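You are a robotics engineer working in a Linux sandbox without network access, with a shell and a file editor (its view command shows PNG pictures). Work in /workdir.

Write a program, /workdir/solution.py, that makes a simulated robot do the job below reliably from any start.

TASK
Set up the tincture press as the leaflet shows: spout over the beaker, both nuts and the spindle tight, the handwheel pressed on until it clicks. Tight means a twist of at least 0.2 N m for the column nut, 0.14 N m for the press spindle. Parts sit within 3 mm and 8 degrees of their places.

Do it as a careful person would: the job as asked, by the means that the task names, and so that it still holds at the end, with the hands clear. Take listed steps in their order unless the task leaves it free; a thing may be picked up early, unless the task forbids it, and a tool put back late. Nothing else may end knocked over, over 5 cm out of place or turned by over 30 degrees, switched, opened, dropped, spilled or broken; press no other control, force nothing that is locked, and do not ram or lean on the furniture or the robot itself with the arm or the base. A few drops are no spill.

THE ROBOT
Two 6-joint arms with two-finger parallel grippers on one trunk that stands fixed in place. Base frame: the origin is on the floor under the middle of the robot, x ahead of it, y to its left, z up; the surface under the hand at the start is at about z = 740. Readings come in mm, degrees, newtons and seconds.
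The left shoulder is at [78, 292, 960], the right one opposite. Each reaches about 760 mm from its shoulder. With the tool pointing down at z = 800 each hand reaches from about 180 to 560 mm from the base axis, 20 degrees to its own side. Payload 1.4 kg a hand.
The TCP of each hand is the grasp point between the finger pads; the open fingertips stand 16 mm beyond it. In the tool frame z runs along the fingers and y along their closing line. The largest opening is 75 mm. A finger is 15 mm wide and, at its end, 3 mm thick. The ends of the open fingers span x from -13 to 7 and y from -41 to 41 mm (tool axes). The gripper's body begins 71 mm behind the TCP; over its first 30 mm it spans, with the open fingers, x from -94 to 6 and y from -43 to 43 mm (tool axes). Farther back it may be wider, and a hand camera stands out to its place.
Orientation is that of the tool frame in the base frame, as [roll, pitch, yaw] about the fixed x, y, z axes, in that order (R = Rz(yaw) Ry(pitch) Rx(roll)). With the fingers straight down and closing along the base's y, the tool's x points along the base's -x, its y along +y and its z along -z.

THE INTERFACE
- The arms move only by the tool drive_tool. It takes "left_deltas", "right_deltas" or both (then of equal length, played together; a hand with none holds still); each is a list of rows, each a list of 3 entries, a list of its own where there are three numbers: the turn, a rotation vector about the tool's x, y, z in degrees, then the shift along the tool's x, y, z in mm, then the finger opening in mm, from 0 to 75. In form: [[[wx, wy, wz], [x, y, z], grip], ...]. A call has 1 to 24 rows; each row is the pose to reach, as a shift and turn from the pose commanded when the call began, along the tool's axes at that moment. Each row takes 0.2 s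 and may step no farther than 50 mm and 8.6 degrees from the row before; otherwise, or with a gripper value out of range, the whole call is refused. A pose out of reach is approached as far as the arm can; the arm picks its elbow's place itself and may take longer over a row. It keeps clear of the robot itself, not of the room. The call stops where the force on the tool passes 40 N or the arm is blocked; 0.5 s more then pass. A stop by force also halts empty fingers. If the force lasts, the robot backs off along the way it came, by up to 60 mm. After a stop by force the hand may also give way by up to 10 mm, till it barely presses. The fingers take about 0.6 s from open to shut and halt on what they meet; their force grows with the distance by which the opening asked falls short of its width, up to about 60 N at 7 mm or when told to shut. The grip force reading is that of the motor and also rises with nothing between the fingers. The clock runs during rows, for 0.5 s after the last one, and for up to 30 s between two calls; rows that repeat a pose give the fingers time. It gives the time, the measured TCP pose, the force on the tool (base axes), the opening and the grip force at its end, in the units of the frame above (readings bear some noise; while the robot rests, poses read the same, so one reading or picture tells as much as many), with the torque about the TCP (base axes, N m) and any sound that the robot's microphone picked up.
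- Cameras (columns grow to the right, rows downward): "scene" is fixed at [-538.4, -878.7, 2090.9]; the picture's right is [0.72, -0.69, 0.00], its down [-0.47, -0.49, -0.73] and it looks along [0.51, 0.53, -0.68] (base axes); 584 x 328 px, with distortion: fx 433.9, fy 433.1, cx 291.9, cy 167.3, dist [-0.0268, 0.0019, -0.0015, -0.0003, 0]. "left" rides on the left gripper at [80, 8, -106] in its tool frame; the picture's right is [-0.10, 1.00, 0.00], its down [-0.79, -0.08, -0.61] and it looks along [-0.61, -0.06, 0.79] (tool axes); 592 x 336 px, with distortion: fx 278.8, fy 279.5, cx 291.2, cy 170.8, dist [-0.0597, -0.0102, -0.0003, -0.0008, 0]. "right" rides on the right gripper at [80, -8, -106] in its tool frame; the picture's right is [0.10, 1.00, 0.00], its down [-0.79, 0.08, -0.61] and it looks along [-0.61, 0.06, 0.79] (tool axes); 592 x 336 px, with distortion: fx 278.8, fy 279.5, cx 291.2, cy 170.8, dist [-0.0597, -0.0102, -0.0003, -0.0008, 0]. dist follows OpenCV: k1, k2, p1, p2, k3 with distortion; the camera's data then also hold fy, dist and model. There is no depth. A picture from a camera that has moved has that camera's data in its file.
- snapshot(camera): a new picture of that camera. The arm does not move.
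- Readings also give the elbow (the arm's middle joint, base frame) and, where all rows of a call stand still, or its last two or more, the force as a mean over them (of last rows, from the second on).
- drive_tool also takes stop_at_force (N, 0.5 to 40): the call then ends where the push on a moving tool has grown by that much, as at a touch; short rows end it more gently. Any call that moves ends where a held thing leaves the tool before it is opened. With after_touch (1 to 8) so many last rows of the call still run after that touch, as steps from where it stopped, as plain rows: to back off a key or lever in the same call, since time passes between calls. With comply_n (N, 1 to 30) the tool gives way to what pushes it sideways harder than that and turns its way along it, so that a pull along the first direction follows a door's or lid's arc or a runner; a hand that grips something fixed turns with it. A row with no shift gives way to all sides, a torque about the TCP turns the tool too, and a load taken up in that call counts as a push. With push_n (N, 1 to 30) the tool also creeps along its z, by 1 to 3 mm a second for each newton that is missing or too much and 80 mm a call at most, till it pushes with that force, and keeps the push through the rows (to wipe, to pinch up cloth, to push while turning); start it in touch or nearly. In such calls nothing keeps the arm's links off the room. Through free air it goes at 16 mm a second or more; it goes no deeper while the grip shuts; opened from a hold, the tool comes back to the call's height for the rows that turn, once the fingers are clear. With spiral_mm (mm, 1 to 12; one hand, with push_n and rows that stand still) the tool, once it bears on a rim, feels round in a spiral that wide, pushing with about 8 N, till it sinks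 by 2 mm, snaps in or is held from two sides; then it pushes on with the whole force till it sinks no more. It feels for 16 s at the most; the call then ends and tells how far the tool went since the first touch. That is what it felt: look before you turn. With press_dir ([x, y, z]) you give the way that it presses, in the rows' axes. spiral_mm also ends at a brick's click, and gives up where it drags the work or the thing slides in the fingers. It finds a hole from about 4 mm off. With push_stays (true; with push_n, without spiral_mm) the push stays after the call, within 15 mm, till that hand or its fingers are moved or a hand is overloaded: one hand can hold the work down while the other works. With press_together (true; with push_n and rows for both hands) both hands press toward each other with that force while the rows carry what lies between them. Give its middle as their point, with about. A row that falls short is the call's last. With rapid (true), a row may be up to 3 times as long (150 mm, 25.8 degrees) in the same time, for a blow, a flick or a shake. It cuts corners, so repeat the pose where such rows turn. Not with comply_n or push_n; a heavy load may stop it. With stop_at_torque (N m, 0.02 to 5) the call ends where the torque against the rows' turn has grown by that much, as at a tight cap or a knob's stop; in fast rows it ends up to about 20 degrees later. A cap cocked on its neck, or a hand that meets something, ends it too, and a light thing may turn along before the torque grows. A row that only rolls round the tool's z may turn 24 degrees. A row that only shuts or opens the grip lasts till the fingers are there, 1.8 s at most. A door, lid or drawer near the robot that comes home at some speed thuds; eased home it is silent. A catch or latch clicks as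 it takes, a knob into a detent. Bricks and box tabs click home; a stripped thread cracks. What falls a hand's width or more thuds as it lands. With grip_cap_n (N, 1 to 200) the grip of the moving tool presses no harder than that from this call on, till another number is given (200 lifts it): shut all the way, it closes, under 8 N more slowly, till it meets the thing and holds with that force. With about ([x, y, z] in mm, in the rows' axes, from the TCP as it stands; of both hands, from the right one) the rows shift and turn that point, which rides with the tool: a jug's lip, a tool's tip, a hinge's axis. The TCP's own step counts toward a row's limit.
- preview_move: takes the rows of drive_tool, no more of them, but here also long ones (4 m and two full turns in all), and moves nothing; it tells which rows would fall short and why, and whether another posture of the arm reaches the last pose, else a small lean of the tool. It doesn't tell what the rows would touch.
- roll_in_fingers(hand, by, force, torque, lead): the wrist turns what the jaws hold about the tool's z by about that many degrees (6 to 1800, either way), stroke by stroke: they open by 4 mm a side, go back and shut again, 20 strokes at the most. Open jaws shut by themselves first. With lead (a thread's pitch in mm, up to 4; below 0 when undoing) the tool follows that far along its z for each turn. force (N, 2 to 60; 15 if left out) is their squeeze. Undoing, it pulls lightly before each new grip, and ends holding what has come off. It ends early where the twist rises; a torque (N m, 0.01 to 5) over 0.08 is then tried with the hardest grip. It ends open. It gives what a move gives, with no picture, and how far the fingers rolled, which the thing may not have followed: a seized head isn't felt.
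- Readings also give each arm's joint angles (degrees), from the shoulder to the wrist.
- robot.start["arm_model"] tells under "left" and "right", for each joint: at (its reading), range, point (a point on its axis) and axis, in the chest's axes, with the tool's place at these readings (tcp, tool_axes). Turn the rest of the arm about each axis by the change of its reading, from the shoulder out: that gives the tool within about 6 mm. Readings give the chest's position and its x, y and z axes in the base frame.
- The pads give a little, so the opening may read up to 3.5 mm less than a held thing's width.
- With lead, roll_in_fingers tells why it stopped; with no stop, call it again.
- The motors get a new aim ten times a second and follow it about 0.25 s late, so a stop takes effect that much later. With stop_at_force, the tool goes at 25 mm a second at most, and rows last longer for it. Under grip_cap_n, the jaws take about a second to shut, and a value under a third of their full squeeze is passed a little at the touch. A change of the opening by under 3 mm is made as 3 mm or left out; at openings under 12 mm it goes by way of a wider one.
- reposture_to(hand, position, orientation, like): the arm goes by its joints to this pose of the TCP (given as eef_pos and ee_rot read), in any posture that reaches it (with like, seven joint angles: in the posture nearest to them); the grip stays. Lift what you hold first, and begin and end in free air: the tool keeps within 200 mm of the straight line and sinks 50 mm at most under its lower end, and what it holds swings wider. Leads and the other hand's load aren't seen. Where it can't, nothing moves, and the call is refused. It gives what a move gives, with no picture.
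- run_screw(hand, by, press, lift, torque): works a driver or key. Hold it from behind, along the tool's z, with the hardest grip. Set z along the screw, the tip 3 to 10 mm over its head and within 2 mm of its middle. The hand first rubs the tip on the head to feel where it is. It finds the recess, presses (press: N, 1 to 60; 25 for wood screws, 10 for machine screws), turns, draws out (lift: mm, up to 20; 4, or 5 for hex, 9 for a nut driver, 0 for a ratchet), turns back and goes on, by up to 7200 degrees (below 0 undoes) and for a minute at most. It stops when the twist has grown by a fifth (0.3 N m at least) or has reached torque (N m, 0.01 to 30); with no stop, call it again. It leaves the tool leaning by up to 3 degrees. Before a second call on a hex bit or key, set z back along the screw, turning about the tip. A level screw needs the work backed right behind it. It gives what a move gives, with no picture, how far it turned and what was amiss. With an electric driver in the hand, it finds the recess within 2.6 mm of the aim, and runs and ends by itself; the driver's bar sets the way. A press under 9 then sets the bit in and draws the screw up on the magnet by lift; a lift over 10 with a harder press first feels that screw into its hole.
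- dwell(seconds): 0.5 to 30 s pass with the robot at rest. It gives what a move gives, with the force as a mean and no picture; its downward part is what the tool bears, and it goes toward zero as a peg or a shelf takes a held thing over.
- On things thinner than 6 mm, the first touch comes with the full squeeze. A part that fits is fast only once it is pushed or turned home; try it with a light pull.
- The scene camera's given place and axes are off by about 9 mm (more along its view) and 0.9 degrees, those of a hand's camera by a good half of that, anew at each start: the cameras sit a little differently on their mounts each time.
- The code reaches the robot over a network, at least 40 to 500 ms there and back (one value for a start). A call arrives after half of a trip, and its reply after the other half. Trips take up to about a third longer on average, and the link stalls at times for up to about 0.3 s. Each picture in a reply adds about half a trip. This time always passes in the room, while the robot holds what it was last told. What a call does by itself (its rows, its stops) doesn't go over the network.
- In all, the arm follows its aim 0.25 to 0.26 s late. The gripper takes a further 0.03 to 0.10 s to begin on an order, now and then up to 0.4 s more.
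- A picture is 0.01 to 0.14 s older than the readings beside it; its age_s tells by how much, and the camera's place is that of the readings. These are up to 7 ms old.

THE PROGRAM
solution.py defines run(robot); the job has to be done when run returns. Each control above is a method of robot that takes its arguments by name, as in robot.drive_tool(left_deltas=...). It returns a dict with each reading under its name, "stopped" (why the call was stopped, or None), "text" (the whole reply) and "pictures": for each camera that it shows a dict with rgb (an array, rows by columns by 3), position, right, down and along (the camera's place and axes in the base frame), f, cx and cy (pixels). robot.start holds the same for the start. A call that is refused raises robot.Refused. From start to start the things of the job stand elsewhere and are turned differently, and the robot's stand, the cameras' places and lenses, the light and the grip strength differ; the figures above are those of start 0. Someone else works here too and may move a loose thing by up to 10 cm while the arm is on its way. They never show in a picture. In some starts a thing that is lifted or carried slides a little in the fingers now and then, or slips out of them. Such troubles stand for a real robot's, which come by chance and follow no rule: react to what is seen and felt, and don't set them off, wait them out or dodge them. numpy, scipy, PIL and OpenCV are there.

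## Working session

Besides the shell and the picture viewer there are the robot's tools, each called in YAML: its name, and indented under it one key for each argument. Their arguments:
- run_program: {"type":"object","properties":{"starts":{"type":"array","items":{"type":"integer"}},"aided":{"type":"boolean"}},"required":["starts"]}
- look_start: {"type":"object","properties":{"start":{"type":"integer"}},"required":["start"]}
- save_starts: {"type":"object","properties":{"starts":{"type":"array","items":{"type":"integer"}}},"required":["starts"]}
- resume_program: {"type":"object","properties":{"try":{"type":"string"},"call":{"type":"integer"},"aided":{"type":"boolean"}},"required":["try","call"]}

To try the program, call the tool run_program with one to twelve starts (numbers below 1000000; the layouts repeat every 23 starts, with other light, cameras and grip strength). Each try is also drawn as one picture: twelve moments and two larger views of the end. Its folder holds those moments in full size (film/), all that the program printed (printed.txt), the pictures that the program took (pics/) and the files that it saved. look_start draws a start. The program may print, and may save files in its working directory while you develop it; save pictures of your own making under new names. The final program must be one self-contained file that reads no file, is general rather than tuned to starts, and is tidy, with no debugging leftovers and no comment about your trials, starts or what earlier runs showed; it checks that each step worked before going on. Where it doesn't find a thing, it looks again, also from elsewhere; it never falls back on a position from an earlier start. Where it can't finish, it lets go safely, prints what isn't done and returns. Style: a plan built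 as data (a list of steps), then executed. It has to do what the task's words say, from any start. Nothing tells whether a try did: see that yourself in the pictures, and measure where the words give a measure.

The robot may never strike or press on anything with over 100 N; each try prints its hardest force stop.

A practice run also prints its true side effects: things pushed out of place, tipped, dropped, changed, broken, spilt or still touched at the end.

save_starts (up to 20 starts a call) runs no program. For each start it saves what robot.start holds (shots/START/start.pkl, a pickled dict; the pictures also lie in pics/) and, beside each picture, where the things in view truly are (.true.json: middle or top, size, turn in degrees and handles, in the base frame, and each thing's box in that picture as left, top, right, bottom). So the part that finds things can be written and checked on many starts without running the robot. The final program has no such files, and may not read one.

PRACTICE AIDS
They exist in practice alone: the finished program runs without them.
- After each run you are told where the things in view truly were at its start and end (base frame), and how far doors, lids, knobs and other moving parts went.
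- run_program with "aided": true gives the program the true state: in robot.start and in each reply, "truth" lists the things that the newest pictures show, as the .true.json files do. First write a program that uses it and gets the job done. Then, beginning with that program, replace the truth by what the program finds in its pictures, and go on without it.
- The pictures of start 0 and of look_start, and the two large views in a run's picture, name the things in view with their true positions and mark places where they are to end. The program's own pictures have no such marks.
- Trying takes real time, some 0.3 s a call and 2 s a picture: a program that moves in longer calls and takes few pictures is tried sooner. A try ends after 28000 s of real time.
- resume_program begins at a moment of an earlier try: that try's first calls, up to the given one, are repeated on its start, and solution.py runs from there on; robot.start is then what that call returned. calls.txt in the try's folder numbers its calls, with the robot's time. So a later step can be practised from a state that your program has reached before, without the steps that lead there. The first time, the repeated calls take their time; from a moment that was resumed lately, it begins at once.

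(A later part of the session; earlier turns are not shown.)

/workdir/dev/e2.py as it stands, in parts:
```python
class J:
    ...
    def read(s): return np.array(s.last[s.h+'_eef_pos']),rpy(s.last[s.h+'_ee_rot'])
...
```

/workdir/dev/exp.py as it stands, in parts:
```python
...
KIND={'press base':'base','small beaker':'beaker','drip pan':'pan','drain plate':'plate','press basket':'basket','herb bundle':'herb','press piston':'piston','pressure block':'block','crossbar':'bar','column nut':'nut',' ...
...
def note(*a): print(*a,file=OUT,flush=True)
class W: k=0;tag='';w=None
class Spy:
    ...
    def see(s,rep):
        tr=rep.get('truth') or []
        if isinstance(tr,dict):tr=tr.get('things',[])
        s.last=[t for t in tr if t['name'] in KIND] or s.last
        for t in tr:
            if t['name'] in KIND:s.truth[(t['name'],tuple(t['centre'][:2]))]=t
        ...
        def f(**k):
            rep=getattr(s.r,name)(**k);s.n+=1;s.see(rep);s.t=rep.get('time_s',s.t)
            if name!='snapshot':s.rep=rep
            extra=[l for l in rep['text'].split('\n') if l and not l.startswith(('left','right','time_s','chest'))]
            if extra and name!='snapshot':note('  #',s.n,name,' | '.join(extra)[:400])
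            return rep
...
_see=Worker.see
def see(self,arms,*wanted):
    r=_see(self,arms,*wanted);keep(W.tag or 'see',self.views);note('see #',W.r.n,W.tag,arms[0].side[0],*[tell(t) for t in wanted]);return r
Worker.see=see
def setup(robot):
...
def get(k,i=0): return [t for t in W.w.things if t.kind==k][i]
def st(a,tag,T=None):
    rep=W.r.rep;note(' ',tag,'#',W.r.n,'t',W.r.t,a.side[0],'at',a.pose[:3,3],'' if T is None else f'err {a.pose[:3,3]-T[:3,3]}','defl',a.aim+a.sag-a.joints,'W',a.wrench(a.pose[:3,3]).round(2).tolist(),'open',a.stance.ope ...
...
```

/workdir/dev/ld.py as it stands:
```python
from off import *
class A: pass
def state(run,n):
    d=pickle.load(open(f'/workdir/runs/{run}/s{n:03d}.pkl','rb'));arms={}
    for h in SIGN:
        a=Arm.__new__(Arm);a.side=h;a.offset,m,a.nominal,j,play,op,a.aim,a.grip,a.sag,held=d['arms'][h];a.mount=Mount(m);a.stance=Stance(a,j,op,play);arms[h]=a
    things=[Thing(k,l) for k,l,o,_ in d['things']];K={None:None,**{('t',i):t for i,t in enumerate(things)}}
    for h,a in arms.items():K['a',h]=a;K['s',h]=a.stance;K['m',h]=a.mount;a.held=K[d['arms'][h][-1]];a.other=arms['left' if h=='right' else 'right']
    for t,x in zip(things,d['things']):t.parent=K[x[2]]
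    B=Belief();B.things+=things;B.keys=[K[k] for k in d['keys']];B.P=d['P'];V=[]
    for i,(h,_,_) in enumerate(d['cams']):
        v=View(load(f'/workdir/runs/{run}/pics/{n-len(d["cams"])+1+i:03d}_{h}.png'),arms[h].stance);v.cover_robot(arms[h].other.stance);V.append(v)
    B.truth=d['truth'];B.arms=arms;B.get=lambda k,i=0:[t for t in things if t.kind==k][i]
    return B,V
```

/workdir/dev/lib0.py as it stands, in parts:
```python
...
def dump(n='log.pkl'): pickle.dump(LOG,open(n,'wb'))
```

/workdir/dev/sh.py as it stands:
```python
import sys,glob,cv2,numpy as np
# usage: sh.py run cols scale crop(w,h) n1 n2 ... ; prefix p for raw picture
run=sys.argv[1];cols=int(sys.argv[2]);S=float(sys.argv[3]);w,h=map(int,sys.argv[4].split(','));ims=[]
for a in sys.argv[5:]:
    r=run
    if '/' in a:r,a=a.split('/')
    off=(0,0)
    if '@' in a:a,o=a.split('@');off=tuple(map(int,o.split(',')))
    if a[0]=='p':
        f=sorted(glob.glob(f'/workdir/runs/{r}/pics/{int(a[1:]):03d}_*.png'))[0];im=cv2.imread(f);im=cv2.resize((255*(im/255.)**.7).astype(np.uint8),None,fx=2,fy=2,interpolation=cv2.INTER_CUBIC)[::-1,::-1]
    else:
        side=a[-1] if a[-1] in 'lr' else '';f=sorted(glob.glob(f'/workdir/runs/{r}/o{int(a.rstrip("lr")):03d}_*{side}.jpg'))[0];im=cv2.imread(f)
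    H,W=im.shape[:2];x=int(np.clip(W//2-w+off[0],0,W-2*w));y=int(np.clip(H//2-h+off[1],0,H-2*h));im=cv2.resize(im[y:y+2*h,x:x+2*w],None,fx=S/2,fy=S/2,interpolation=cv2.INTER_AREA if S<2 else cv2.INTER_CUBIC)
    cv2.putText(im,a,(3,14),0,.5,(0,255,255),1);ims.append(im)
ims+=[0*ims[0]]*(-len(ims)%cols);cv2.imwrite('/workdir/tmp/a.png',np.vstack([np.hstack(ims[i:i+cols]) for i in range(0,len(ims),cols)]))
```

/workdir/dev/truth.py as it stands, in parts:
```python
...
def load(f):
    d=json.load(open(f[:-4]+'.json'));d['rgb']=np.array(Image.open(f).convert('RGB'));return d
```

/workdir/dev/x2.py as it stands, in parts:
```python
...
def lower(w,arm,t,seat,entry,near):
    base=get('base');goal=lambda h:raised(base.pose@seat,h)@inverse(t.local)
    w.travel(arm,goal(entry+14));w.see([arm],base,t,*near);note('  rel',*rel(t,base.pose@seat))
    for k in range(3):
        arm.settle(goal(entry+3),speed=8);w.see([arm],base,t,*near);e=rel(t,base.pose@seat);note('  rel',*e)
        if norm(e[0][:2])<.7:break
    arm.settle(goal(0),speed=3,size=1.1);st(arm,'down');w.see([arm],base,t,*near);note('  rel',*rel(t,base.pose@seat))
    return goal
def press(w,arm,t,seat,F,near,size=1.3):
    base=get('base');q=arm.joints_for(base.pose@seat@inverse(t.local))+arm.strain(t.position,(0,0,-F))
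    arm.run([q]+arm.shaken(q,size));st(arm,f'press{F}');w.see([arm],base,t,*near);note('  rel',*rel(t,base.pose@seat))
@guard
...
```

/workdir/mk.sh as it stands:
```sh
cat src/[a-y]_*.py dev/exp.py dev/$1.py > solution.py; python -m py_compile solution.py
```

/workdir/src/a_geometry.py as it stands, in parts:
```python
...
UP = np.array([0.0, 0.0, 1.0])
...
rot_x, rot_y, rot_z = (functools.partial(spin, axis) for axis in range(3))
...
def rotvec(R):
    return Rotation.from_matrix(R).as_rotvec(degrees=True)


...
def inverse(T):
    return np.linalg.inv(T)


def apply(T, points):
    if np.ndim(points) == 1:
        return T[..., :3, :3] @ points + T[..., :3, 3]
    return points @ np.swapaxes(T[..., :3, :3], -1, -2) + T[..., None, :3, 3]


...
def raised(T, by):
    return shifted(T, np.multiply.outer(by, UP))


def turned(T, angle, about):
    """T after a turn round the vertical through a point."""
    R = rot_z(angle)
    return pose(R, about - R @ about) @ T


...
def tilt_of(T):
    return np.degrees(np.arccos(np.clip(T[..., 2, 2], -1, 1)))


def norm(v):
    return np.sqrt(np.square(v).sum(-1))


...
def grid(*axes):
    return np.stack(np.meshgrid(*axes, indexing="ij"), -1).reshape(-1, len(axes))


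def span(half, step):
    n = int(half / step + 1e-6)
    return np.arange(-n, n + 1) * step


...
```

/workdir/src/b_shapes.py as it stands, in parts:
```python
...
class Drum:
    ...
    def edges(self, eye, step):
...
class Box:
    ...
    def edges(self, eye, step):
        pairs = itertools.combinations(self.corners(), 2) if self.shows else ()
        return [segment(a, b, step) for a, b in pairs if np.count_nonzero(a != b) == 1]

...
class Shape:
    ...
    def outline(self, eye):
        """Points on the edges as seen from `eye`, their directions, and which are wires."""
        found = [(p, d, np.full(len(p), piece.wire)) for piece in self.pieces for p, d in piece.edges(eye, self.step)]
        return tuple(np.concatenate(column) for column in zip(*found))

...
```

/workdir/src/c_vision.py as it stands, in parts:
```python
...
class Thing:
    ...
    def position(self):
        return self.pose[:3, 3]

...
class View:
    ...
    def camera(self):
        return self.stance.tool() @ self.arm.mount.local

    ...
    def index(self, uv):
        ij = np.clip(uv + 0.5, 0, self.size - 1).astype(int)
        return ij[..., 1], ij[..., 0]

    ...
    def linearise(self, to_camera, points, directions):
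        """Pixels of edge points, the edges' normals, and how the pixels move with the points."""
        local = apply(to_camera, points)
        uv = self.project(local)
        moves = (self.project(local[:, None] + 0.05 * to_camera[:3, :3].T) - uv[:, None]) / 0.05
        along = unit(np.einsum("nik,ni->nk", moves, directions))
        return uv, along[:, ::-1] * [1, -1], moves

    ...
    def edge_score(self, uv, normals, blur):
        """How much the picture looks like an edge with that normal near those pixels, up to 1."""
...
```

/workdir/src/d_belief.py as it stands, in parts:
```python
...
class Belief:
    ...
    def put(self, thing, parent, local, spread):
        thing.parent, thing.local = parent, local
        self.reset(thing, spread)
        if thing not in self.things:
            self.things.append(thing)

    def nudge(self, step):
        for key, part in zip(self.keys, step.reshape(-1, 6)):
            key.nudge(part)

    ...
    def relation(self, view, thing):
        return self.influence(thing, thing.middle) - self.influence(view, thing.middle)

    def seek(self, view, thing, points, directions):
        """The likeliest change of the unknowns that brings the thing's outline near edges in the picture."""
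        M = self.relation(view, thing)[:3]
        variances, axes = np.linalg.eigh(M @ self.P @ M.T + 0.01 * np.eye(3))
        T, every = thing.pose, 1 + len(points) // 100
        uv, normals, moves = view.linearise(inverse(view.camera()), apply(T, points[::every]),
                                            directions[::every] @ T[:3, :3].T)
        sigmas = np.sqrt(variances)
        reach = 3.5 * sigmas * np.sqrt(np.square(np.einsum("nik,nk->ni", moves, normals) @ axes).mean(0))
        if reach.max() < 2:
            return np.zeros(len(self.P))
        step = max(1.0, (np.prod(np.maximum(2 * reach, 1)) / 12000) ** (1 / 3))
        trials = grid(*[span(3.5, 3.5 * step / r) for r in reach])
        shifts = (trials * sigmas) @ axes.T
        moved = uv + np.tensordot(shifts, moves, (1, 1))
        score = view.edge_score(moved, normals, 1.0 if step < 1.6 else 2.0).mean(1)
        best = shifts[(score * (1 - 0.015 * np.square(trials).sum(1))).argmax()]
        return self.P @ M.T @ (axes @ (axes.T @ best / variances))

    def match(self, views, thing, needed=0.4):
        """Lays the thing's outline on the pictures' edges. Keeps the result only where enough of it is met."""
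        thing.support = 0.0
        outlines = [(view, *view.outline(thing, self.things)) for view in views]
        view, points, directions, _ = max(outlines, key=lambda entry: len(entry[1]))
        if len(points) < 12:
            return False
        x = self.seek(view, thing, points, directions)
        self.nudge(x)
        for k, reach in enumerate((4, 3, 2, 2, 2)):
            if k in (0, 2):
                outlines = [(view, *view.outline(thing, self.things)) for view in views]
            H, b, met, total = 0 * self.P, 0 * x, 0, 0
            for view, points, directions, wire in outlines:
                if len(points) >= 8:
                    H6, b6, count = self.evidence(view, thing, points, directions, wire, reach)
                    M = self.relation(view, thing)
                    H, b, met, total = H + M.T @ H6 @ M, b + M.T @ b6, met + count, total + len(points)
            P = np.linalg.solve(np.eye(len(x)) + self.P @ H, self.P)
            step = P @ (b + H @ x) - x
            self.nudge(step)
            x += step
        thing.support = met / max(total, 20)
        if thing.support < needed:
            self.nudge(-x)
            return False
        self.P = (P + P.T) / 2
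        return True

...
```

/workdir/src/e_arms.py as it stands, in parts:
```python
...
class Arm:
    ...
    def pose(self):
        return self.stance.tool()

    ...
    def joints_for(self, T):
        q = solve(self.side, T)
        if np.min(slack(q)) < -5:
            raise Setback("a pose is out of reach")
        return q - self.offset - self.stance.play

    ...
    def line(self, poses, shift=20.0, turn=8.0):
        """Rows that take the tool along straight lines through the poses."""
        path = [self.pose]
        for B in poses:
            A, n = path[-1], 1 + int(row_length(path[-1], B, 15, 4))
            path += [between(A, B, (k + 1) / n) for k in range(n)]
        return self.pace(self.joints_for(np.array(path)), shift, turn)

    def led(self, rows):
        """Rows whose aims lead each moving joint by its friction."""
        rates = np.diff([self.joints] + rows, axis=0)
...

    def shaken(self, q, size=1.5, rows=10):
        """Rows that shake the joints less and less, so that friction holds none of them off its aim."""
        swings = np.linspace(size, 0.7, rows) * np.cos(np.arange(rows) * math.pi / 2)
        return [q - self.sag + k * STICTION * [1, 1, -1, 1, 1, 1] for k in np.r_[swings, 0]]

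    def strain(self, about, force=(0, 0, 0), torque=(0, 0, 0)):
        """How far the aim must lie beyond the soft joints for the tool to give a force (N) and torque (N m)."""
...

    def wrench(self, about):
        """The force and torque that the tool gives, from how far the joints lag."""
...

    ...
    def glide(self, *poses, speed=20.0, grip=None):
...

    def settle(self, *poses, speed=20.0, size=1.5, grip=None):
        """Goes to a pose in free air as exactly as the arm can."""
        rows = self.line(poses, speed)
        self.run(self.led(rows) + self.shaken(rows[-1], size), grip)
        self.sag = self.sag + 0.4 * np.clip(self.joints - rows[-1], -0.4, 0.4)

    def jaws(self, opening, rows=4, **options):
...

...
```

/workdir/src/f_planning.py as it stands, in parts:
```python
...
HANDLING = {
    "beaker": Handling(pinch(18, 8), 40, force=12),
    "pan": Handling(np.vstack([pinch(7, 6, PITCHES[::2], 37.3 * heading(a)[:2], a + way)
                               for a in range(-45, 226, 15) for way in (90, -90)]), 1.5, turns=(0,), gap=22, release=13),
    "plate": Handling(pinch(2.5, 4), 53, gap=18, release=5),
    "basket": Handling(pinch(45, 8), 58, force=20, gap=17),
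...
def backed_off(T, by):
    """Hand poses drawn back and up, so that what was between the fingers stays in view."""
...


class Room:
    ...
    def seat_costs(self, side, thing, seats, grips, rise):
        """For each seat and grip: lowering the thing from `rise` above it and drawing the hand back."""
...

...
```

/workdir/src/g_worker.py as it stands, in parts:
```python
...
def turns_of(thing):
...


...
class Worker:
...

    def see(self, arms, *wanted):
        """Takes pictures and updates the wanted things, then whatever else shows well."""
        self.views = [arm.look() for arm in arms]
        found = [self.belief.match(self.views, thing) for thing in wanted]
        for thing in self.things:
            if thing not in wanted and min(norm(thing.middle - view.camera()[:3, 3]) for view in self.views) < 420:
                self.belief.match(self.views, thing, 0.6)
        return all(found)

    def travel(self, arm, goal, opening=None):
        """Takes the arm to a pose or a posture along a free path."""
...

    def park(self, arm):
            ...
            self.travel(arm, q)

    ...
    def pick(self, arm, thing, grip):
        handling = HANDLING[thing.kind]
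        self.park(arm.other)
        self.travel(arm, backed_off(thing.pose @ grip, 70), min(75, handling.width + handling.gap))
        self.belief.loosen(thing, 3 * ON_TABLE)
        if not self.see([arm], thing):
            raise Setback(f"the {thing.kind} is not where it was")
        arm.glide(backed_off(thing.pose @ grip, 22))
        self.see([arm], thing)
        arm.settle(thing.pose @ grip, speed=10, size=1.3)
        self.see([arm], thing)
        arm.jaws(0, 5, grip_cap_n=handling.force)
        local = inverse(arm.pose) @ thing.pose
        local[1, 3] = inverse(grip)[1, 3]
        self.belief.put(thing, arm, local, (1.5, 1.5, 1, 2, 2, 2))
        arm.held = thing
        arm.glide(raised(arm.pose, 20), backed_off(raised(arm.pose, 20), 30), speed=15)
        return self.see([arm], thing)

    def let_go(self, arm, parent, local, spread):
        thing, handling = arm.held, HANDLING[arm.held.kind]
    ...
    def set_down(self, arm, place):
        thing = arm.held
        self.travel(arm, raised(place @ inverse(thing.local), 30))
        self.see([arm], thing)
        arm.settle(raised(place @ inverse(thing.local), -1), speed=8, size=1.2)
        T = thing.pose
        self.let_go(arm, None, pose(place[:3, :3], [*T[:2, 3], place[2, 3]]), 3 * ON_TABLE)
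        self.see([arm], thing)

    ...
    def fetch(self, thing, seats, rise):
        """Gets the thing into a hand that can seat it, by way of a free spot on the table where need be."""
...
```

```bash
cd /workdir && python - <<'E'
s=open('src/e_arms.py').read()
s=s.replace("""        self.sag = self.sag + 0.4 * np.clip(self.joints - rows[-1], -0.4, 0.4)
""","").replace("size=1.5, rows=10","size=1.6, rows=12").replace("speed=20.0, size=1.5","speed=20.0, size=1.6")
open('src/e_arms.py','w').write(s)
s=open('src/d_belief.py').read()
a=s.index("    def seek(");b=s.index("        self.nudge(x)\n        for k, reach")
s=s[:a]+'''    def seek(self, view, thing, budget):
        """The likeliest change of the unknowns that brings the thing's outline near edges, and its score."""
        points, directions, _ = view.outline(thing, self.things)
        if len(points) < 12:
            return 0.0, np.zeros(len(self.P))
        M = self.relation(view, thing)[:3]
        variances, axes = np.linalg.eigh(M @ self.P @ M.T + 0.01 * np.eye(3))
        T, every = thing.pose, 1 + len(points) // 120
        uv, normals, moves = view.linearise(inverse(view.camera()), apply(T, points[::every]),
                                            directions[::every] @ T[:3, :3].T)
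        sigmas = np.sqrt(variances + 0.3)
        reach = 4 * sigmas * np.sqrt(np.square(np.einsum("nik,nk->ni", moves, normals) @ axes).mean(0))
        step = max(1.0, (np.prod(np.maximum(2 * reach, 1)) / budget) ** (1 / 3))
        trials = grid(*[span(4, 4 * step / r) for r in reach])
        shifts = (trials * sigmas) @ axes.T
        score = view.edge_score(uv + np.tensordot(shifts, moves, (1, 1)), normals, 1.0 if step < 1.6 else 2.0).mean(1)
        score *= 1 - 0.012 * np.square(trials).sum(1)
        return score.max(), self.P @ M.T @ (axes @ (axes.T @ shifts[score.argmax()] / variances))

    def match(self, views, thing, needed=0.4, guesses=None):
        """Lays the thing's outline on the pictures' edges. Keeps the result only where enough of it is met."""
        before, thing.support = thing.local, 0.0
        view = max(views, key=lambda view: len(view.outline(thing, self.things)[0])) if views[1:] else views[0]
        tried = []
        for thing.local in [before] if guesses is None else guesses:
            tried.append((*self.seek(view, thing, 10000 if guesses is None else 2500), thing.local))
        score, x, thing.local = max(tried, key=lambda entry: entry[0])
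        if score <= 0:
            thing.local = before
            return False
'''+s[b:]
s=s.replace("""            self.nudge(-x)
            return False""","""            self.nudge(-x)
            thing.local = before
            return False""")
open('src/d_belief.py','w').write(s)

s=open('src/g_worker.py').read()
s=s.replace("def see(self, arms, *wanted):","def see(self, arms, *wanted, guesses=None):").replace("found = [self.belief.match(self.views, thing) for thing in wanted]","found = [self.belief.match(self.views, thing, 0.35, guesses if thing is wanted[-1] else None) for thing in wanted]")
s=s.replace("""        arm.settle(thing.pose @ grip, speed=10, size=1.3)
""","""        arm.glide(thing.pose @ grip, speed=8)
        if norm(arm.pose[:3, 3] - (thing.pose @ grip)[:3, 3]) > 2:
            arm.settle(thing.pose @ grip)
""").replace("""        return self.see([arm], thing)

    def let_go""","""        swings = [inverse(arm.pose) @ turned(thing.pose, angle, arm.pose[:3, 3]) for angle in span(30, 5)]
        return self.see([arm], thing, guesses=swings if thing.kind == "pan" else None)

    def let_go""").replace("speed=8, size=1.2)","speed=8)")
open('src/g_worker.py','w').write(s)
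s=open('dev/exp.py').read()
s=s.replace("def see(self,arms,*wanted):\n    r=_see(self,arms,*wanted)","def see(self,arms,*wanted,**k):\n    r=_see(self,arms,*wanted,**k)")
s+='''_drive=drive;LOG=open('drives.pkl','wb')
def drive(moves,**k):
    pre={a:(a.joints,a.aim) for a in moves}
    try:return _drive(moves,**k)
    finally:
        for a in moves:pickle.dump(dict(n=W.r.n,side=a.side,before=pre[a],rows=np.array(moves[a][0]),after=a.joints,held=a.held and a.held.kind,by=traceback.extract_stack()[-3].name),LOG);LOG.flush()
'''
open('dev/exp.py','w').write(s)
s=open('dev/ld.py').read()
s=s.replace("class A: pass","""def picfile(run,n):
    snaps=[int(l.split()[0]) for l in open(f'/workdir/runs/{run}/calls.txt') if 'snapshot' in l]
    pics=sorted([f for f in glob.glob(f'/workdir/runs/{run}/pics/*.png') if 'scene' not in f and not f.split('/')[-1].startswith('000')],key=lambda f:int(f.split('/')[-1].split('_')[0]))
    return pics[snaps.index(n)-len(snaps)]""").replace("""load(f'/workdir/runs/{run}/pics/{n-len(d["cams"])+1+i:03d}_{h}.png')""","""load(picfile(run,n-len(d["cams"])+1+i))""")
open('dev/ld.py','w').write(s)
s=open('dev/sh.py').read()
s=s.replace("f=sorted(glob.glob(f'/workdir/runs/{r}/pics/{int(a[1:]):03d}_*.png'))[0]","from ld import picfile;f=picfile(r,int(a[1:]))")
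open('dev/sh.py','w').write(s)
E
cat > dev/x4.py <<'E'
def rel(t,seat):
    D=inverse(seat)@t.pose;return D[:3,3],rotvec(D[:3,:3])
def tr(k): return [(x['centre'],x['yaw'],x['tilt']) for x in W.r.last if KIND[x['name']]==k]
def lower(w,arm,t,seat,entry,near,to=0):
    base=get('base');goal=lambda h:raised(base.pose@seat,h)@inverse(t.local)
    w.travel(arm,goal(entry+10));w.see([arm],base,*near,t);note('  rel',*rel(t,base.pose@seat))
    for k in range(4):
        arm.settle(goal(entry+3),speed=8);w.see([arm],base,*near,t);e=rel(t,base.pose@seat);note('  rel',*e)
        if norm(e[0][:2])<.9:break
    arm.settle(goal(to),speed=3,size=1.2);st(arm,'down');w.see([arm],base,*near,t);note('  rel',*rel(t,base.pose@seat),tr(t.kind))
def press(w,arm,t,seat,F,near,size=1.6):
    base=get('base');q=arm.joints_for(base.pose@seat@inverse(t.local))+arm.strain(t.position,(0,0,-F))
    arm.run([q]+arm.shaken(q,size));st(arm,f'press{F}');w.see([arm],base,*near,t);note('  rel',*rel(t,base.pose@seat),tr(t.kind))
def sweep(w,arm,t,seat,grip,rise):
    c=w.room.seat_costs(arm.side,t,seat@turns_of(t),grip[None],rise)[:,0];ok=c<c.min()+2;i=j=c.argmin()
    while ok[(i-1)%48] and j-i<16:i-=1
    while ok[(j+1)%48] and j-i<16:j+=1
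    return i*7.5,j*7.5
def screw(w,arm,t,seat,lo,hi,near,strokes,F=3):
    base=get('base');grip=inverse(t.local);h=HANDLING[t.kind];z=(inverse(base.pose@seat)@t.pose)[2,3];tight=0
    for k in range(strokes):
        hand=lambda a:base.pose@raised(seat,z)@pose(rot_z(a))@grip
        rows=arm.line([hand(a) for a in np.linspace(hi,lo,9)[1:]],turn=6);axis=(base.pose@raised(seat,z))[:3,3]+8*UP
        rows=[q+arm.strain(axis,(0,0,-F)) for q in arm.led(rows)];arm.run(rows+rows[-1:]);lag=rotvec(arm.pose[:3,:3]@hand(lo)[:3,:3].T)[2];wr=arm.wrench(axis)
        arm.run([arm.joints-arm.sag]*2)
        arm.jaws(h.width+12,3);w.belief.put(t,base,raised(seat,z),(1,1,2,2,2,1));arm.held=None
        arm.glide(*[hand(a) for a in np.linspace(lo,hi,9)[1:]]);w.see([arm],base,*near,t);e=rel(t,base.pose@seat);z=e[0][2]
        note(f'  stroke {k} lag {lag:.1f} W',wr,'rel',*e,tr(t.kind));tight+=lag>2.2
        if tight>1:break
        arm.settle(hand(hi));arm.jaws(0,3)
    if arm.opening<h.width+3:arm.jaws(h.width+12,3)
    arm.glide(backed_off(arm.pose,30),speed=10)
@guard
def run(robot):
    w=setup(robot);base=get('base');t=bar=get('bar');W.tag='bar';seat=pose(p=(0,22,178.5));seats=base.pose@seat@turns_of(t)
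    arm=w.fetch(t,seats,36);note('  in hand',t.local[:3,3],'pitch',180-tilt_of(arm.pose))
    c=w.room.seat_costs(arm.side,t,seats,inverse(t.local)[None],36)[:,0];seat=seat@turns_of(t)[c.argmin()]
    lower(w,arm,t,seat,26.5,[],20);press(w,arm,t,raised(seat,18),3,[]);arm.glide(base.pose@seat@inverse(t.local),speed=3);press(w,arm,t,seat,4,[])
    w.let_go(arm,base,inverse(base.pose)@t.pose,(2,2,2,2,2,2));w.see([arm],base,t);note('  placed',*rel(t,base.pose@seat),tr('bar'))
    nuts=sorted([x for x in w.things if x.kind=='nut'],key=lambda x:x.position[0])
    for t,p,entry,n in ((nuts[0],(72,22,196.3),9,14),(get('spindle'),(0,22,168),33,30)):
        W.tag=t.kind;seat=pose(p=p);arm=w.fetch(t,base.pose@seat@turns_of(t),entry+10);note('  in hand',t.local[:3,3],tilt_of(inverse(t.local)))
        lo,hi=sweep(w,arm,t,base.pose@seat,inverse(t.local),entry+10);note('  sweep',lo,hi);S=seat@pose(rot_z(hi))
        lower(w,arm,t,S,entry,[bar],entry-4)
        if t.kind=='spindle':arm.glide(base.pose@raised(S,14)@inverse(t.local),speed=3)
        press(w,arm,t,raised(S,max(0,rel(t,base.pose@S)[0][2]-1) if t.kind=='nut' else 13),3,[bar]);screw(w,arm,t,seat,lo,hi,[bar],n)
    w.park(arm)
E
sh mk.sh x4
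```

```text
(no output)
```

run_program:
  starts: [1,7,21,13]
  aided: true

```text
start 1: the program ran to its end; ended at 21 s after 17 calls; force stops 0; side effects: none; picture: runs/013_start1/film.png
truly, at the start (base frame, mm): press base middle [514.0, 48.0, 842.0], turned -100.0 degrees; small beaker middle [320.0, -152.0, 760.0], turned -14.0 degrees; drip pan middle [329.0, 124.0, 751.0], turned -101.0 degrees; drain plate middle [324.0, 252.0, 745.0], turned 129.0 degrees; press basket middle [426.0, 437.0, 775.0], turned -54.0 degrees; herb bundle middle [424.0, 261.0, 764.0], turned -23.0 degrees; press piston middle [369.0, 611.0, 755.0], turned -89.0 degrees; pressure block middle [305.0, -62.0, 752.0], turned 167.0 degrees; crossbar middle [599.0, -163.0, 751.0], turned -8.0 degrees; column nut middle [459.0, -165.0, 747.0], turned -91.0 degrees; column nut middle [642.0, 39.0, 747.0], turned -104.0 degrees; press spindle middle [428.0, -358.0, 751.0], turned -172.0 degrees; handwheel middle [307.0, -240.0, 749.0], turned 160.0 degrees; cleaning cloth middle [483.0, -642.0, 921.0], its own corners [[413.0, -564.0, 913.0], [409.0, -574.0, 919.0], [394.0, -582.0, 922.0], [418.0, -563.0, 929.0]], 27% lying open; screw rest middle [488.0, -250.0, 757.0], turned -90.0 degrees
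truly, at the end (base frame, mm): press base middle [514.0, 48.0, 842.0], turned -100.0 degrees; small beaker middle [320.0, -152.0, 760.0], turned -14.0 degrees; drip pan middle [329.0, 124.0, 751.0], turned -101.0 degrees; drain plate middle [324.0, 252.0, 745.0], turned 129.0 degrees; press basket middle [426.0, 437.0, 775.0], turned -54.0 degrees; herb bundle middle [424.0, 261.0, 764.0], turned -23.0 degrees; press piston middle [369.0, 611.0, 755.0], turned -89.0 degrees; pressure block middle [305.0, -62.0, 752.0], turned 167.0 degrees; crossbar middle [626.0, -227.0, 751.0], turned -12.0 degrees; column nut middle [459.0, -165.0, 747.0], turned -91.0 degrees; column nut middle [642.0, 39.0, 747.0], turned -104.0 degrees; press spindle middle [428.0, -358.0, 751.0], turned -172.0 degrees; handwheel middle [307.0, -240.0, 749.0], turned 160.0 degrees; screw rest middle [488.0, -250.0, 757.0], turned -90.0 degrees; leaflet middle [820.0, 58.0, 873.0], turned -89.0 degrees
EXC

start 7: the program ran to its end; ended at 908 s after 409 calls; force stops 0; side effects: none; picture: runs/013_start7/film.png
truly, at the start (base frame, mm): press base middle [431.0, -457.0, 842.0], turned 43.0 degrees; small beaker middle [407.0, -268.0, 760.0], turned 124.0 degrees; drip pan middle [694.0, -313.0, 751.0], turned -39.0 degrees; drain plate middle [764.0, -200.0, 745.0], turned 55.0 degrees; press basket middle [637.0, -213.0, 775.0], turned 130.0 degrees; herb bundle middle [534.0, -302.0, 764.0], turned -48.0 degrees; press piston middle [450.0, -91.0, 755.0], turned -17.0 degrees; pressure block middle [554.0, -194.0, 752.0], turned 45.0 degrees; crossbar middle [240.0, -749.0, 751.0], turned 40.0 degrees; column nut middle [491.0, -582.0, 747.0], turned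 86.0 degrees; column nut middle [285.0, -526.0, 747.0], turned -108.0 degrees; press spindle middle [425.0, -632.0, 751.0], turned -136.0 degrees; handwheel middle [259.0, -362.0, 749.0], turned -36.0 degrees; screw rest middle [168.0, -663.0, 757.0], turned -135.0 degrees
truly, at the end (base frame, mm): press base middle [431.0, -456.0, 842.0], turned 44.0 degrees; small beaker middle [407.0, -268.0, 760.0], turned 124.0 degrees; drip pan middle [694.0, -313.0, 751.0], turned -39.0 degrees; drain plate middle [764.0, -200.0, 745.0], turned 55.0 degrees; press basket middle [637.0, -213.0, 775.0], turned 130.0 degrees; herb bundle middle [534.0, -302.0, 764.0], turned -48.0 degrees; press piston middle [450.0, -91.0, 755.0], turned -17.0 degrees; pressure block middle [554.0, -194.0, 752.0], turned 45.0 degrees; crossbar middle [287.0, -391.0, 755.0], turned -128.0 degrees; column nut middle [491.0, -582.0, 747.0], turned 86.0 degrees; column nut middle [468.0, -390.0, 950.0], turned -64.0 degrees; press spindle middle [422.0, -429.0, 815.0], turned 104.0 degrees; handwheel middle [258.0, -362.0, 749.0], turned -36.0 degrees; screw rest middle [168.0, -663.0, 757.0], turned -135.0 degrees

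start 21: the program ran to its end; ended at 68 s after 45 calls; force stops 0; side effects: tp bar is still touched; picture: runs/013_start21/film.png
truly, at the start (base frame, mm): press base middle [569.0, 10.0, 842.0], turned -5.0 degrees; small beaker middle [644.0, -133.0, 760.0], turned -131.0 degrees; drip pan middle [588.0, 197.0, 751.0], turned 36.0 degrees; drain plate middle [439.0, 476.0, 745.0], turned -140.0 degrees; press basket middle [528.0, 359.0, 775.0], turned -113.0 degrees; herb bundle middle [668.0, 312.0, 764.0], turned 97.0 degrees; press piston middle [464.0, 193.0, 755.0], turned 1.0 degrees; pressure block middle [482.0, 264.0, 752.0], turned -83.0 degrees; crossbar middle [478.0, -182.0, 751.0], turned 62.0 degrees; column nut middle [385.0, -109.0, 747.0], turned 3.0 degrees; column nut middle [624.0, -372.0, 747.0], turned 93.0 degrees; press spindle middle [614.0, -264.0, 751.0], turned -51.0 degrees; handwheel middle [436.0, -469.0, 749.0], turned 97.0 degrees; screw rest middle [538.0, -350.0, 757.0], turned -90.0 degrees; cleaning cloth middle [533.0, -742.0, 921.0], its own corners [[463.0, -664.0, 913.0], [459.0, -674.0, 919.0], [444.0, -682.0, 922.0], [468.0, -663.0, 929.0]], 27% lying open
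truly, at the end (base frame, mm): press base middle [569.0, 10.0, 842.0], turned -5.0 degrees; small beaker middle [644.0, -133.0, 760.0], turned -131.0 degrees; drip pan middle [588.0, 197.0, 751.0], turned 36.0 degrees; drain plate middle [439.0, 476.0, 745.0], turned -140.0 degrees; press basket middle [528.0, 359.0, 775.0], turned -113.0 degrees; herb bundle middle [668.0, 312.0, 764.0], turned 97.0 degrees; press piston middle [464.0, 193.0, 755.0], turned 1.0 degrees; pressure block middle [482.0, 264.0, 752.0], turned -83.0 degrees; crossbar middle [570.0, 35.0, 948.0], turned -4.0 degrees; column nut middle [385.0, -109.0, 747.0], turned 3.0 degrees; column nut middle [624.0, -372.0, 747.0], turned 93.0 degrees; press spindle middle [614.0, -264.0, 751.0], turned -51.0 degrees; handwheel middle [436.0, -469.0, 749.0], turned 97.0 degrees; leaflet middle [830.0, -3.0, 873.0], turned -84.0 degrees; screw rest middle [538.0, -350.0, 757.0], turned -90.0 degrees
EXC

start 13: the program ran to its end; ended at 205 s after 113 calls; force stops 1, the hardest at 40 N; side effects: none; picture: runs/013_start13/film.png
truly, at the start (base frame, mm): press base middle [411.0, -191.0, 842.0], turned 167.0 degrees; small beaker middle [244.0, -167.0, 760.0], turned -49.0 degrees; drip pan middle [279.0, 30.0, 751.0], turned 14.0 degrees; drain plate middle [361.0, 210.0, 745.0], turned 10.0 degrees; press basket middle [475.0, 147.0, 775.0], turned 142.0 degrees; herb bundle middle [579.0, 172.0, 764.0], turned 86.0 degrees; press piston middle [632.0, 88.0, 755.0], turned -73.0 degrees; pressure block middle [573.0, -78.0, 752.0], turned 72.0 degrees; crossbar middle [471.0, -354.0, 751.0], turned 178.0 degrees; column nut middle [581.0, -210.0, 747.0],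 turned 166.0 degrees; column nut middle [248.0, -410.0, 747.0], turned 1.0 degrees; press spindle middle [313.0, -334.0, 751.0], turned -22.0 degrees; handwheel middle [316.0, -566.0, 749.0], turned -92.0 degrees; screw rest middle [438.0, -550.0, 757.0], turned -90.0 degrees
truly, at the end (base frame, mm): press base middle [411.0, -191.0, 842.0], turned 167.0 degrees; small beaker middle [243.0, -167.0, 760.0], turned -49.0 degrees; drip pan middle [279.0, 30.0, 751.0], turned 14.0 degrees; drain plate middle [361.0, 210.0, 745.0], turned 10.0 degrees; press basket middle [475.0, 147.0, 775.0], turned 142.0 degrees; herb bundle middle [579.0, 172.0, 764.0], turned 86.0 degrees; press piston middle [632.0, 88.0, 755.0], turned -73.0 degrees; pressure block middle [573.0, -78.0, 752.0], turned 72.0 degrees; crossbar middle [354.0, -393.0, 761.0], turned 116.0 degrees; column nut middle [581.0, -210.0, 747.0], turned 166.0 degrees; column nut middle [239.0, -166.0, 750.0], turned 121.0 degrees; press spindle middle [307.0, -354.0, 751.0], turned -102.0 degrees; handwheel middle [316.0, -566.0, 749.0], turned -92.0 degrees; screw rest middle [438.0, -550.0, 757.0], turned -90.0 degrees
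EXC
```

```bash
cd /workdir; for s in 7 21 13; do echo == $s; grep -v '^  File\|^    ' runs/013_start$s/notes.txt | sed -n '2,32p' | cut -c1-175; done
```

```text
== 7
see # 18 bar r bar s0.86 err[-1.9  0.6  0. ] t0.0/0
see # 20 bar r bar s0.77 err[-1.7  0.4  0.1] t0.0/0
see # 23 bar r bar s0.80 err[-1.6  0.2  0.1] t0.0/0
see # 26 bar r bar s0.67 err[ 0.4 -0.2  1.7] t1.7/2
  in hand [ 6.3  0.4 21.8] pitch 19.51809763957465
see # 29 bar r base s1.00 err[-0.1 -0.8  0.6] t0.1/0 bar s0.47 err[ 0.6 -2.5 -0. ] t0.4/1
  rel [ 0.  -1.9 33.4] [ 0.  -0.4 -0.2]
see # 31 bar r base s1.00 err[-0.1 -0.8  0.6] t0.1/0 bar s0.51 err[ 0.4 -2.4  0. ] t0.4/1
  rel [-0.7 -1.5 26.4] [-0.3 -0.1  0.1]
see # 33 bar r base s1.00 err[-0.1 -0.8  0.6] t0.1/0 bar s0.51 err[ 0.5 -2.4  2.3] t1.0/0
  rel [ 0.7 -2.9 28.7] [-0.9 -0.3 -0.1]
see # 35 bar r base s1.00 err[-0.1 -0.8  0.6] t0.1/0 bar s0.50 err[ 0.7 -2.4  1.2] t0.6/1
  rel [-0.2 -1.9 27.6] [-0.5 -0.1  0.1]
see # 37 bar r base s0.98 err[-0.1 -0.8  0.6] t0.1/0 bar s0.51 err[ 1.  -2.1  0.9] t0.5/1
  rel [-0.7 -2.  27.3] [-0.4 -0.   0. ]
  down # 38 t 79.7 r at [ 412.3 -443.3  968.9]  defl [ 0.1  0.9  0.4 -0.7  0.2 -0.2] W [1.35, -0.43, -2.95, 0.05, 0.15, 0.03] open 29.7 59.8
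see # 39 bar r base s1.00 err[-0.1 -0.8  0.6] t0.1/0 bar s0.52 err[ 0.3 -3.4  2. ] t0.5/2
  rel [-0.  -2.1 28.4] [ 0.4  0.4 -0. ] [([414.0, -437.0, 956.0], -137.0, 2)]
  press3 # 40 t 84.4 r at [ 412.2 -442.8  969.4]  defl [ 0.   2.   1.2 -0.7  0.5 -0.1] W [1.82, -0.76, -6.95, 0.1, 0.21, 0.01] open 29.7 59.6
see # 41 bar r base s1.00 err[-0.1 -0.8  0.6] t0.1/0 bar s0.50 err[ 0.9 -3.2  1.2] t0.8/2
  rel [-0.6 -1.7  9.6] [0.7 0.5 0. ] [([414.0, -437.0, 956.0], -137.0, 2)]
  press4 # 43 t 92.3 r at [ 411.8 -443.2  967.5]  defl [ 0.1  4.1  2.4 -1.6  0.6 -0.1] W [4.55, -1.57, -14.29, 0.25, 0.46, 0.02] open 29.7 60.1
see # 44 bar r base s1.00 err[-0.1 -0.8  0.6] t0.1/0 bar s0.46 err[ 1.2 -3.4  0.1] t2.5/3
  rel [-0.9 -1.1 26.5] [2.2 1.3 0.1] [([414.0, -437.0, 956.0], -137.0, 3)]
  # 46 drive_tool heard: thud
see # 47 bar r base s0.91 err[-0.1 -0.8  0.6] t0.1/0 bar s0.21 err[128.2 -49.4 201.1] t2.5/90
  placed [-0.9 -1.1 26.5] [2.2 1.3 0.1] [([287.0, -391.0, 755.0], -128.0, 90)]
see # 49 nut r nut s0.92 err[-3.1 -2.3 -0. ] t0.0/0
see # 51 nut r nut s0.95 err[-3.1 -2.3 -0.1] t0.0/0
see # 54 nut r nut s0.90 err[-3.1 -2.3 -0.1] t0.0/0
see # 57 nut r nut s0.96 err[-2.7 -2.4  0.7] t0.6/1
== 21
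see # 17 bar r bar s0.86 err[-1.2 -1.8  0. ] t0.1/0
see # 19 bar r bar s0.79 err[-1.2 -2.1  0.1] t0.1/0
see # 22 bar r bar s0.80 err[-1.2 -2.1  0.1] t0.1/0
see # 25 bar r bar s0.79 err[-0.6 -3.9  1.3] t3.5/3
  in hand [-20.1   0.5  44.1] pitch 42.15973176457422
see # 27 bar r base s0.80 err[0.1 0.3 0.5] t0.1/0 bar s0.43 err[-0.3 -0.3 -0.2] t2.8/2
  rel [-8.2  0.3 26.3] [-1.3  2.4  1.8]
see # 29 bar r base s0.75 err[0.1 0.3 0.6] t0.1/0 bar s0.46 err[-1.   0.2 -0. ] t0.7/2
  rel [-3.5  1.4 28.5] [-0.2  0.5  0.7]
see # 31 bar r base s0.75 err[0.1 0.2 0.6] t0.1/0 bar s0.43 err[-0.8 -0.5  0.2] t0.9/1
  rel [-3.4  0.8 27.7] [0.1 0.8 0.4]
see # 33 bar r base s0.85 err[0.  0.2 0.6] t0.1/0 bar s0.50 err[-0.2 -0.4  0.3] t0.8/1
  rel [-3.7  0.9 27.8] [-0.   0.8  0.6]
see # 35 bar r base s0.81 err[0.  0.2 0.6] t0.1/0 bar s0.46 err[ 0.6 -0.7 -0.1] t0.9/1
  rel [-2.8  0.8 27.4] [0.1 0.8 0.5]
  down # 36 t 54.4 r at [523.2  36.1 964.2]  defl [-0.1  0.6  0.8 -1.1  0.6 -0. ] W [-5.46, -6.34, -6.42, 1.25, -2.37, 0.99] open 29.7 60.1
see # 37 bar r base s0.79 err[0.  0.1 0.6] t0.1/0 bar s0.49 err[ 0.4 -0.6 -0.1] t0.4/2
  rel [-2.9  0.9 28.4] [0.5 0.1 0.5] [([568.0, 34.0, 958.0], -4.0, 2)]
  press3 # 38 t 58.0 r at [522.8  36.1 962.8]  defl [-0.1  2.1  1.4  1.2 -0.7  0.2] W [-1.48, -2.09, -7.29, 0.46, -1.0, 0.35] open 29.5 60.2
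see # 39 bar r base s0.87 err[0.  0.1 0.6] t0.1/0 bar s0.62 err[ 0.8 -0.5  0.4] t0.4/1
  rel [-2.5  1.1  9.9] [ 0.5 -0.1  0.6] [([568.0, 34.0, 957.0], -4.0, 1)]
  press4 # 41 t 64.7 r at [525.4  36.1 953.7]  defl [-0.4  3.   2.1  2.3 -2.8  0.4] W [-2.25, -4.37, -10.53, 1.02, -1.29, 0.79] open 29.5 60.0
see # 42 bar r base s0.80 err[-0.   0.1  0.6] t0.1/0 bar s0.39 err[ 1.7 -0.9 -2. ] t1.8/4
  rel [ 1.8  1.1 19.5] [ 0.4 -1.8  0.1] [([571.0, 34.0, 951.0], -4.0, 4)]
see # 45 bar r base s0.79 err[-0.   0.1  0.6] t0.1/0 bar s0.53 err[ 2.2 -6.7  3.4] t1.5/8
  placed [ 1.7 -4.  21.9] [-0.5 -1.4 -1. ] [([570.0, 35.0, 948.0], -4.0, 8)]
Traceback (most recent call last):
<run_path>.Setback: no way to take the nut

== 13
see # 17 bar r bar s0.94 err[-0.1 -3.2 -0. ] t0.0/0
see # 19 bar r bar s0.87 err[-0.2 -3.4  0. ] t0.1/0
see # 22 bar r bar s0.83 err[-0.2 -3.5  0. ] t0.1/0
see # 25 bar r bar s0.73 err[ 0.8 -3.3 -0.4] t2.7/3
  in hand [ 4.8 -3.3 19.4] pitch 17.450477218109626
see # 27 bar r base s0.89 err[ 1.5 -1.3  0.6] t0.1/0 bar s0.83 err[ 3.9 -3.4  0.8] t1.8/2
  rel [ 7.8  1.5 31.2] [ 0.5 -1.8  0.8]
see # 29 bar r base s0.90 err[ 1.5 -1.2  0.6] t0.1/0 bar s0.87 err[ 2.8 -2.8  0.8] t0.7/1
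  rel [ 2.8  0.8 27.2] [ 0.4 -0.7  0.2]
see # 31 bar r base s0.91 err[ 1.5 -1.2  0.6] t0.1/0 bar s0.85 err[ 3.  -3.2  0.9] t0.8/1
  rel [ 2.5  1.2 27.3] [ 0.5 -0.6  0.1]
see # 33 bar r base s0.93 err[ 1.6 -1.2  0.6] t0.1/0 bar s0.86 err[ 2.3 -3.3  0.7] t0.7/1
  rel [ 2.2  1.3 27.1] [ 0.5 -0.6 -0. ]
see # 35 bar r base s0.93 err[ 1.6 -1.2  0.6] t0.1/0 bar s0.86 err[ 2.4 -3.7  0.6] t0.6/1
  rel [ 1.9  1.7 27. ] [ 0.4 -0.5 -0.1]
  down # 36 t 64.3 r at [ 404.6 -212.1  965. ]  defl [ 0.1  0.6  0.7 -1.3 -0.   0. ] W [-0.89, 0.09, -4.5, 0.08, -0.6, 0.04] open 29.6 54.6
see # 37 bar r base s0.91 err[ 1.6 -1.1  0.6] t0.1/0 bar s0.80 err[ 2.4 -3.6  0.4] t0.2/2
  rel [ 1.9  1.5 26.8] [ 0.1  0.1 -0.1] [([403.0, -211.0, 956.0], 167.0, 2)]
  press3 # 38 t 68.6 r at [ 404.1 -211.5  964.5]  defl [ 0.   1.7  1.3 -0.6 -0.1 -0.1] W [0.92, 0.14, -7.47, 0.06, -0.19, 0.04] open 29.6 55.0
see # 39 bar r base s0.95 err[ 1.6 -1.1  0.6] t0.1/0 bar s0.74 err[ 2.2 -3.3  0.4] t0.4/2
  rel [2.1 1.3 8.8] [-0.   0.3 -0.1] [([403.0, -211.0, 956.0], 167.0, 2)]
  press4 # 41 t 76.1 r at [ 404.4 -211.8  963.8]  defl [-0.1  3.7  3.  -2.  -0.5 -0.2] W [1.49, -0.43, -18.24, 0.37, -0.84, 0.16] open 29.6 55.0
see # 42 bar r base s0.98 err[ 1.6 -1.1  0.6] t0.1/0 bar s0.51 err[ 2.6 -3.5 -0. ] t2.2/2
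  rel [ 1.3  1.2 26.3] [-0.8  2.  -0.2] [([403.0, -211.0, 956.0], 167.0, 2)]
see # 45 bar r base s0.93 err[ 1.6 -1.1  0.6] t0.1/0 bar s0.58 err[ 3.4 -2.4  0.1] t1.8/0
  placed [ 0.9 -0.1 26.4] [-1.1  1.4 -0.1] [([403.0, -211.0, 956.0], 167.0, 0)]
see # 47 nut r nut s0.89 err[-2.3 -3.2 -0. ] t0.0/0
see # 49 nut r nut s0.94 err[-1.9 -3.5 -0. ] t0.0/0
see # 51 nut r nut s0.93 err[-2.4 -3.5 -0. ] t0.0/0
see # 54 nut r nut s0.89 err[-1.  -2.5  0.7] t1.5/1
  in hand [ 4.  -2.4 20.5] 164.29014030913643
```

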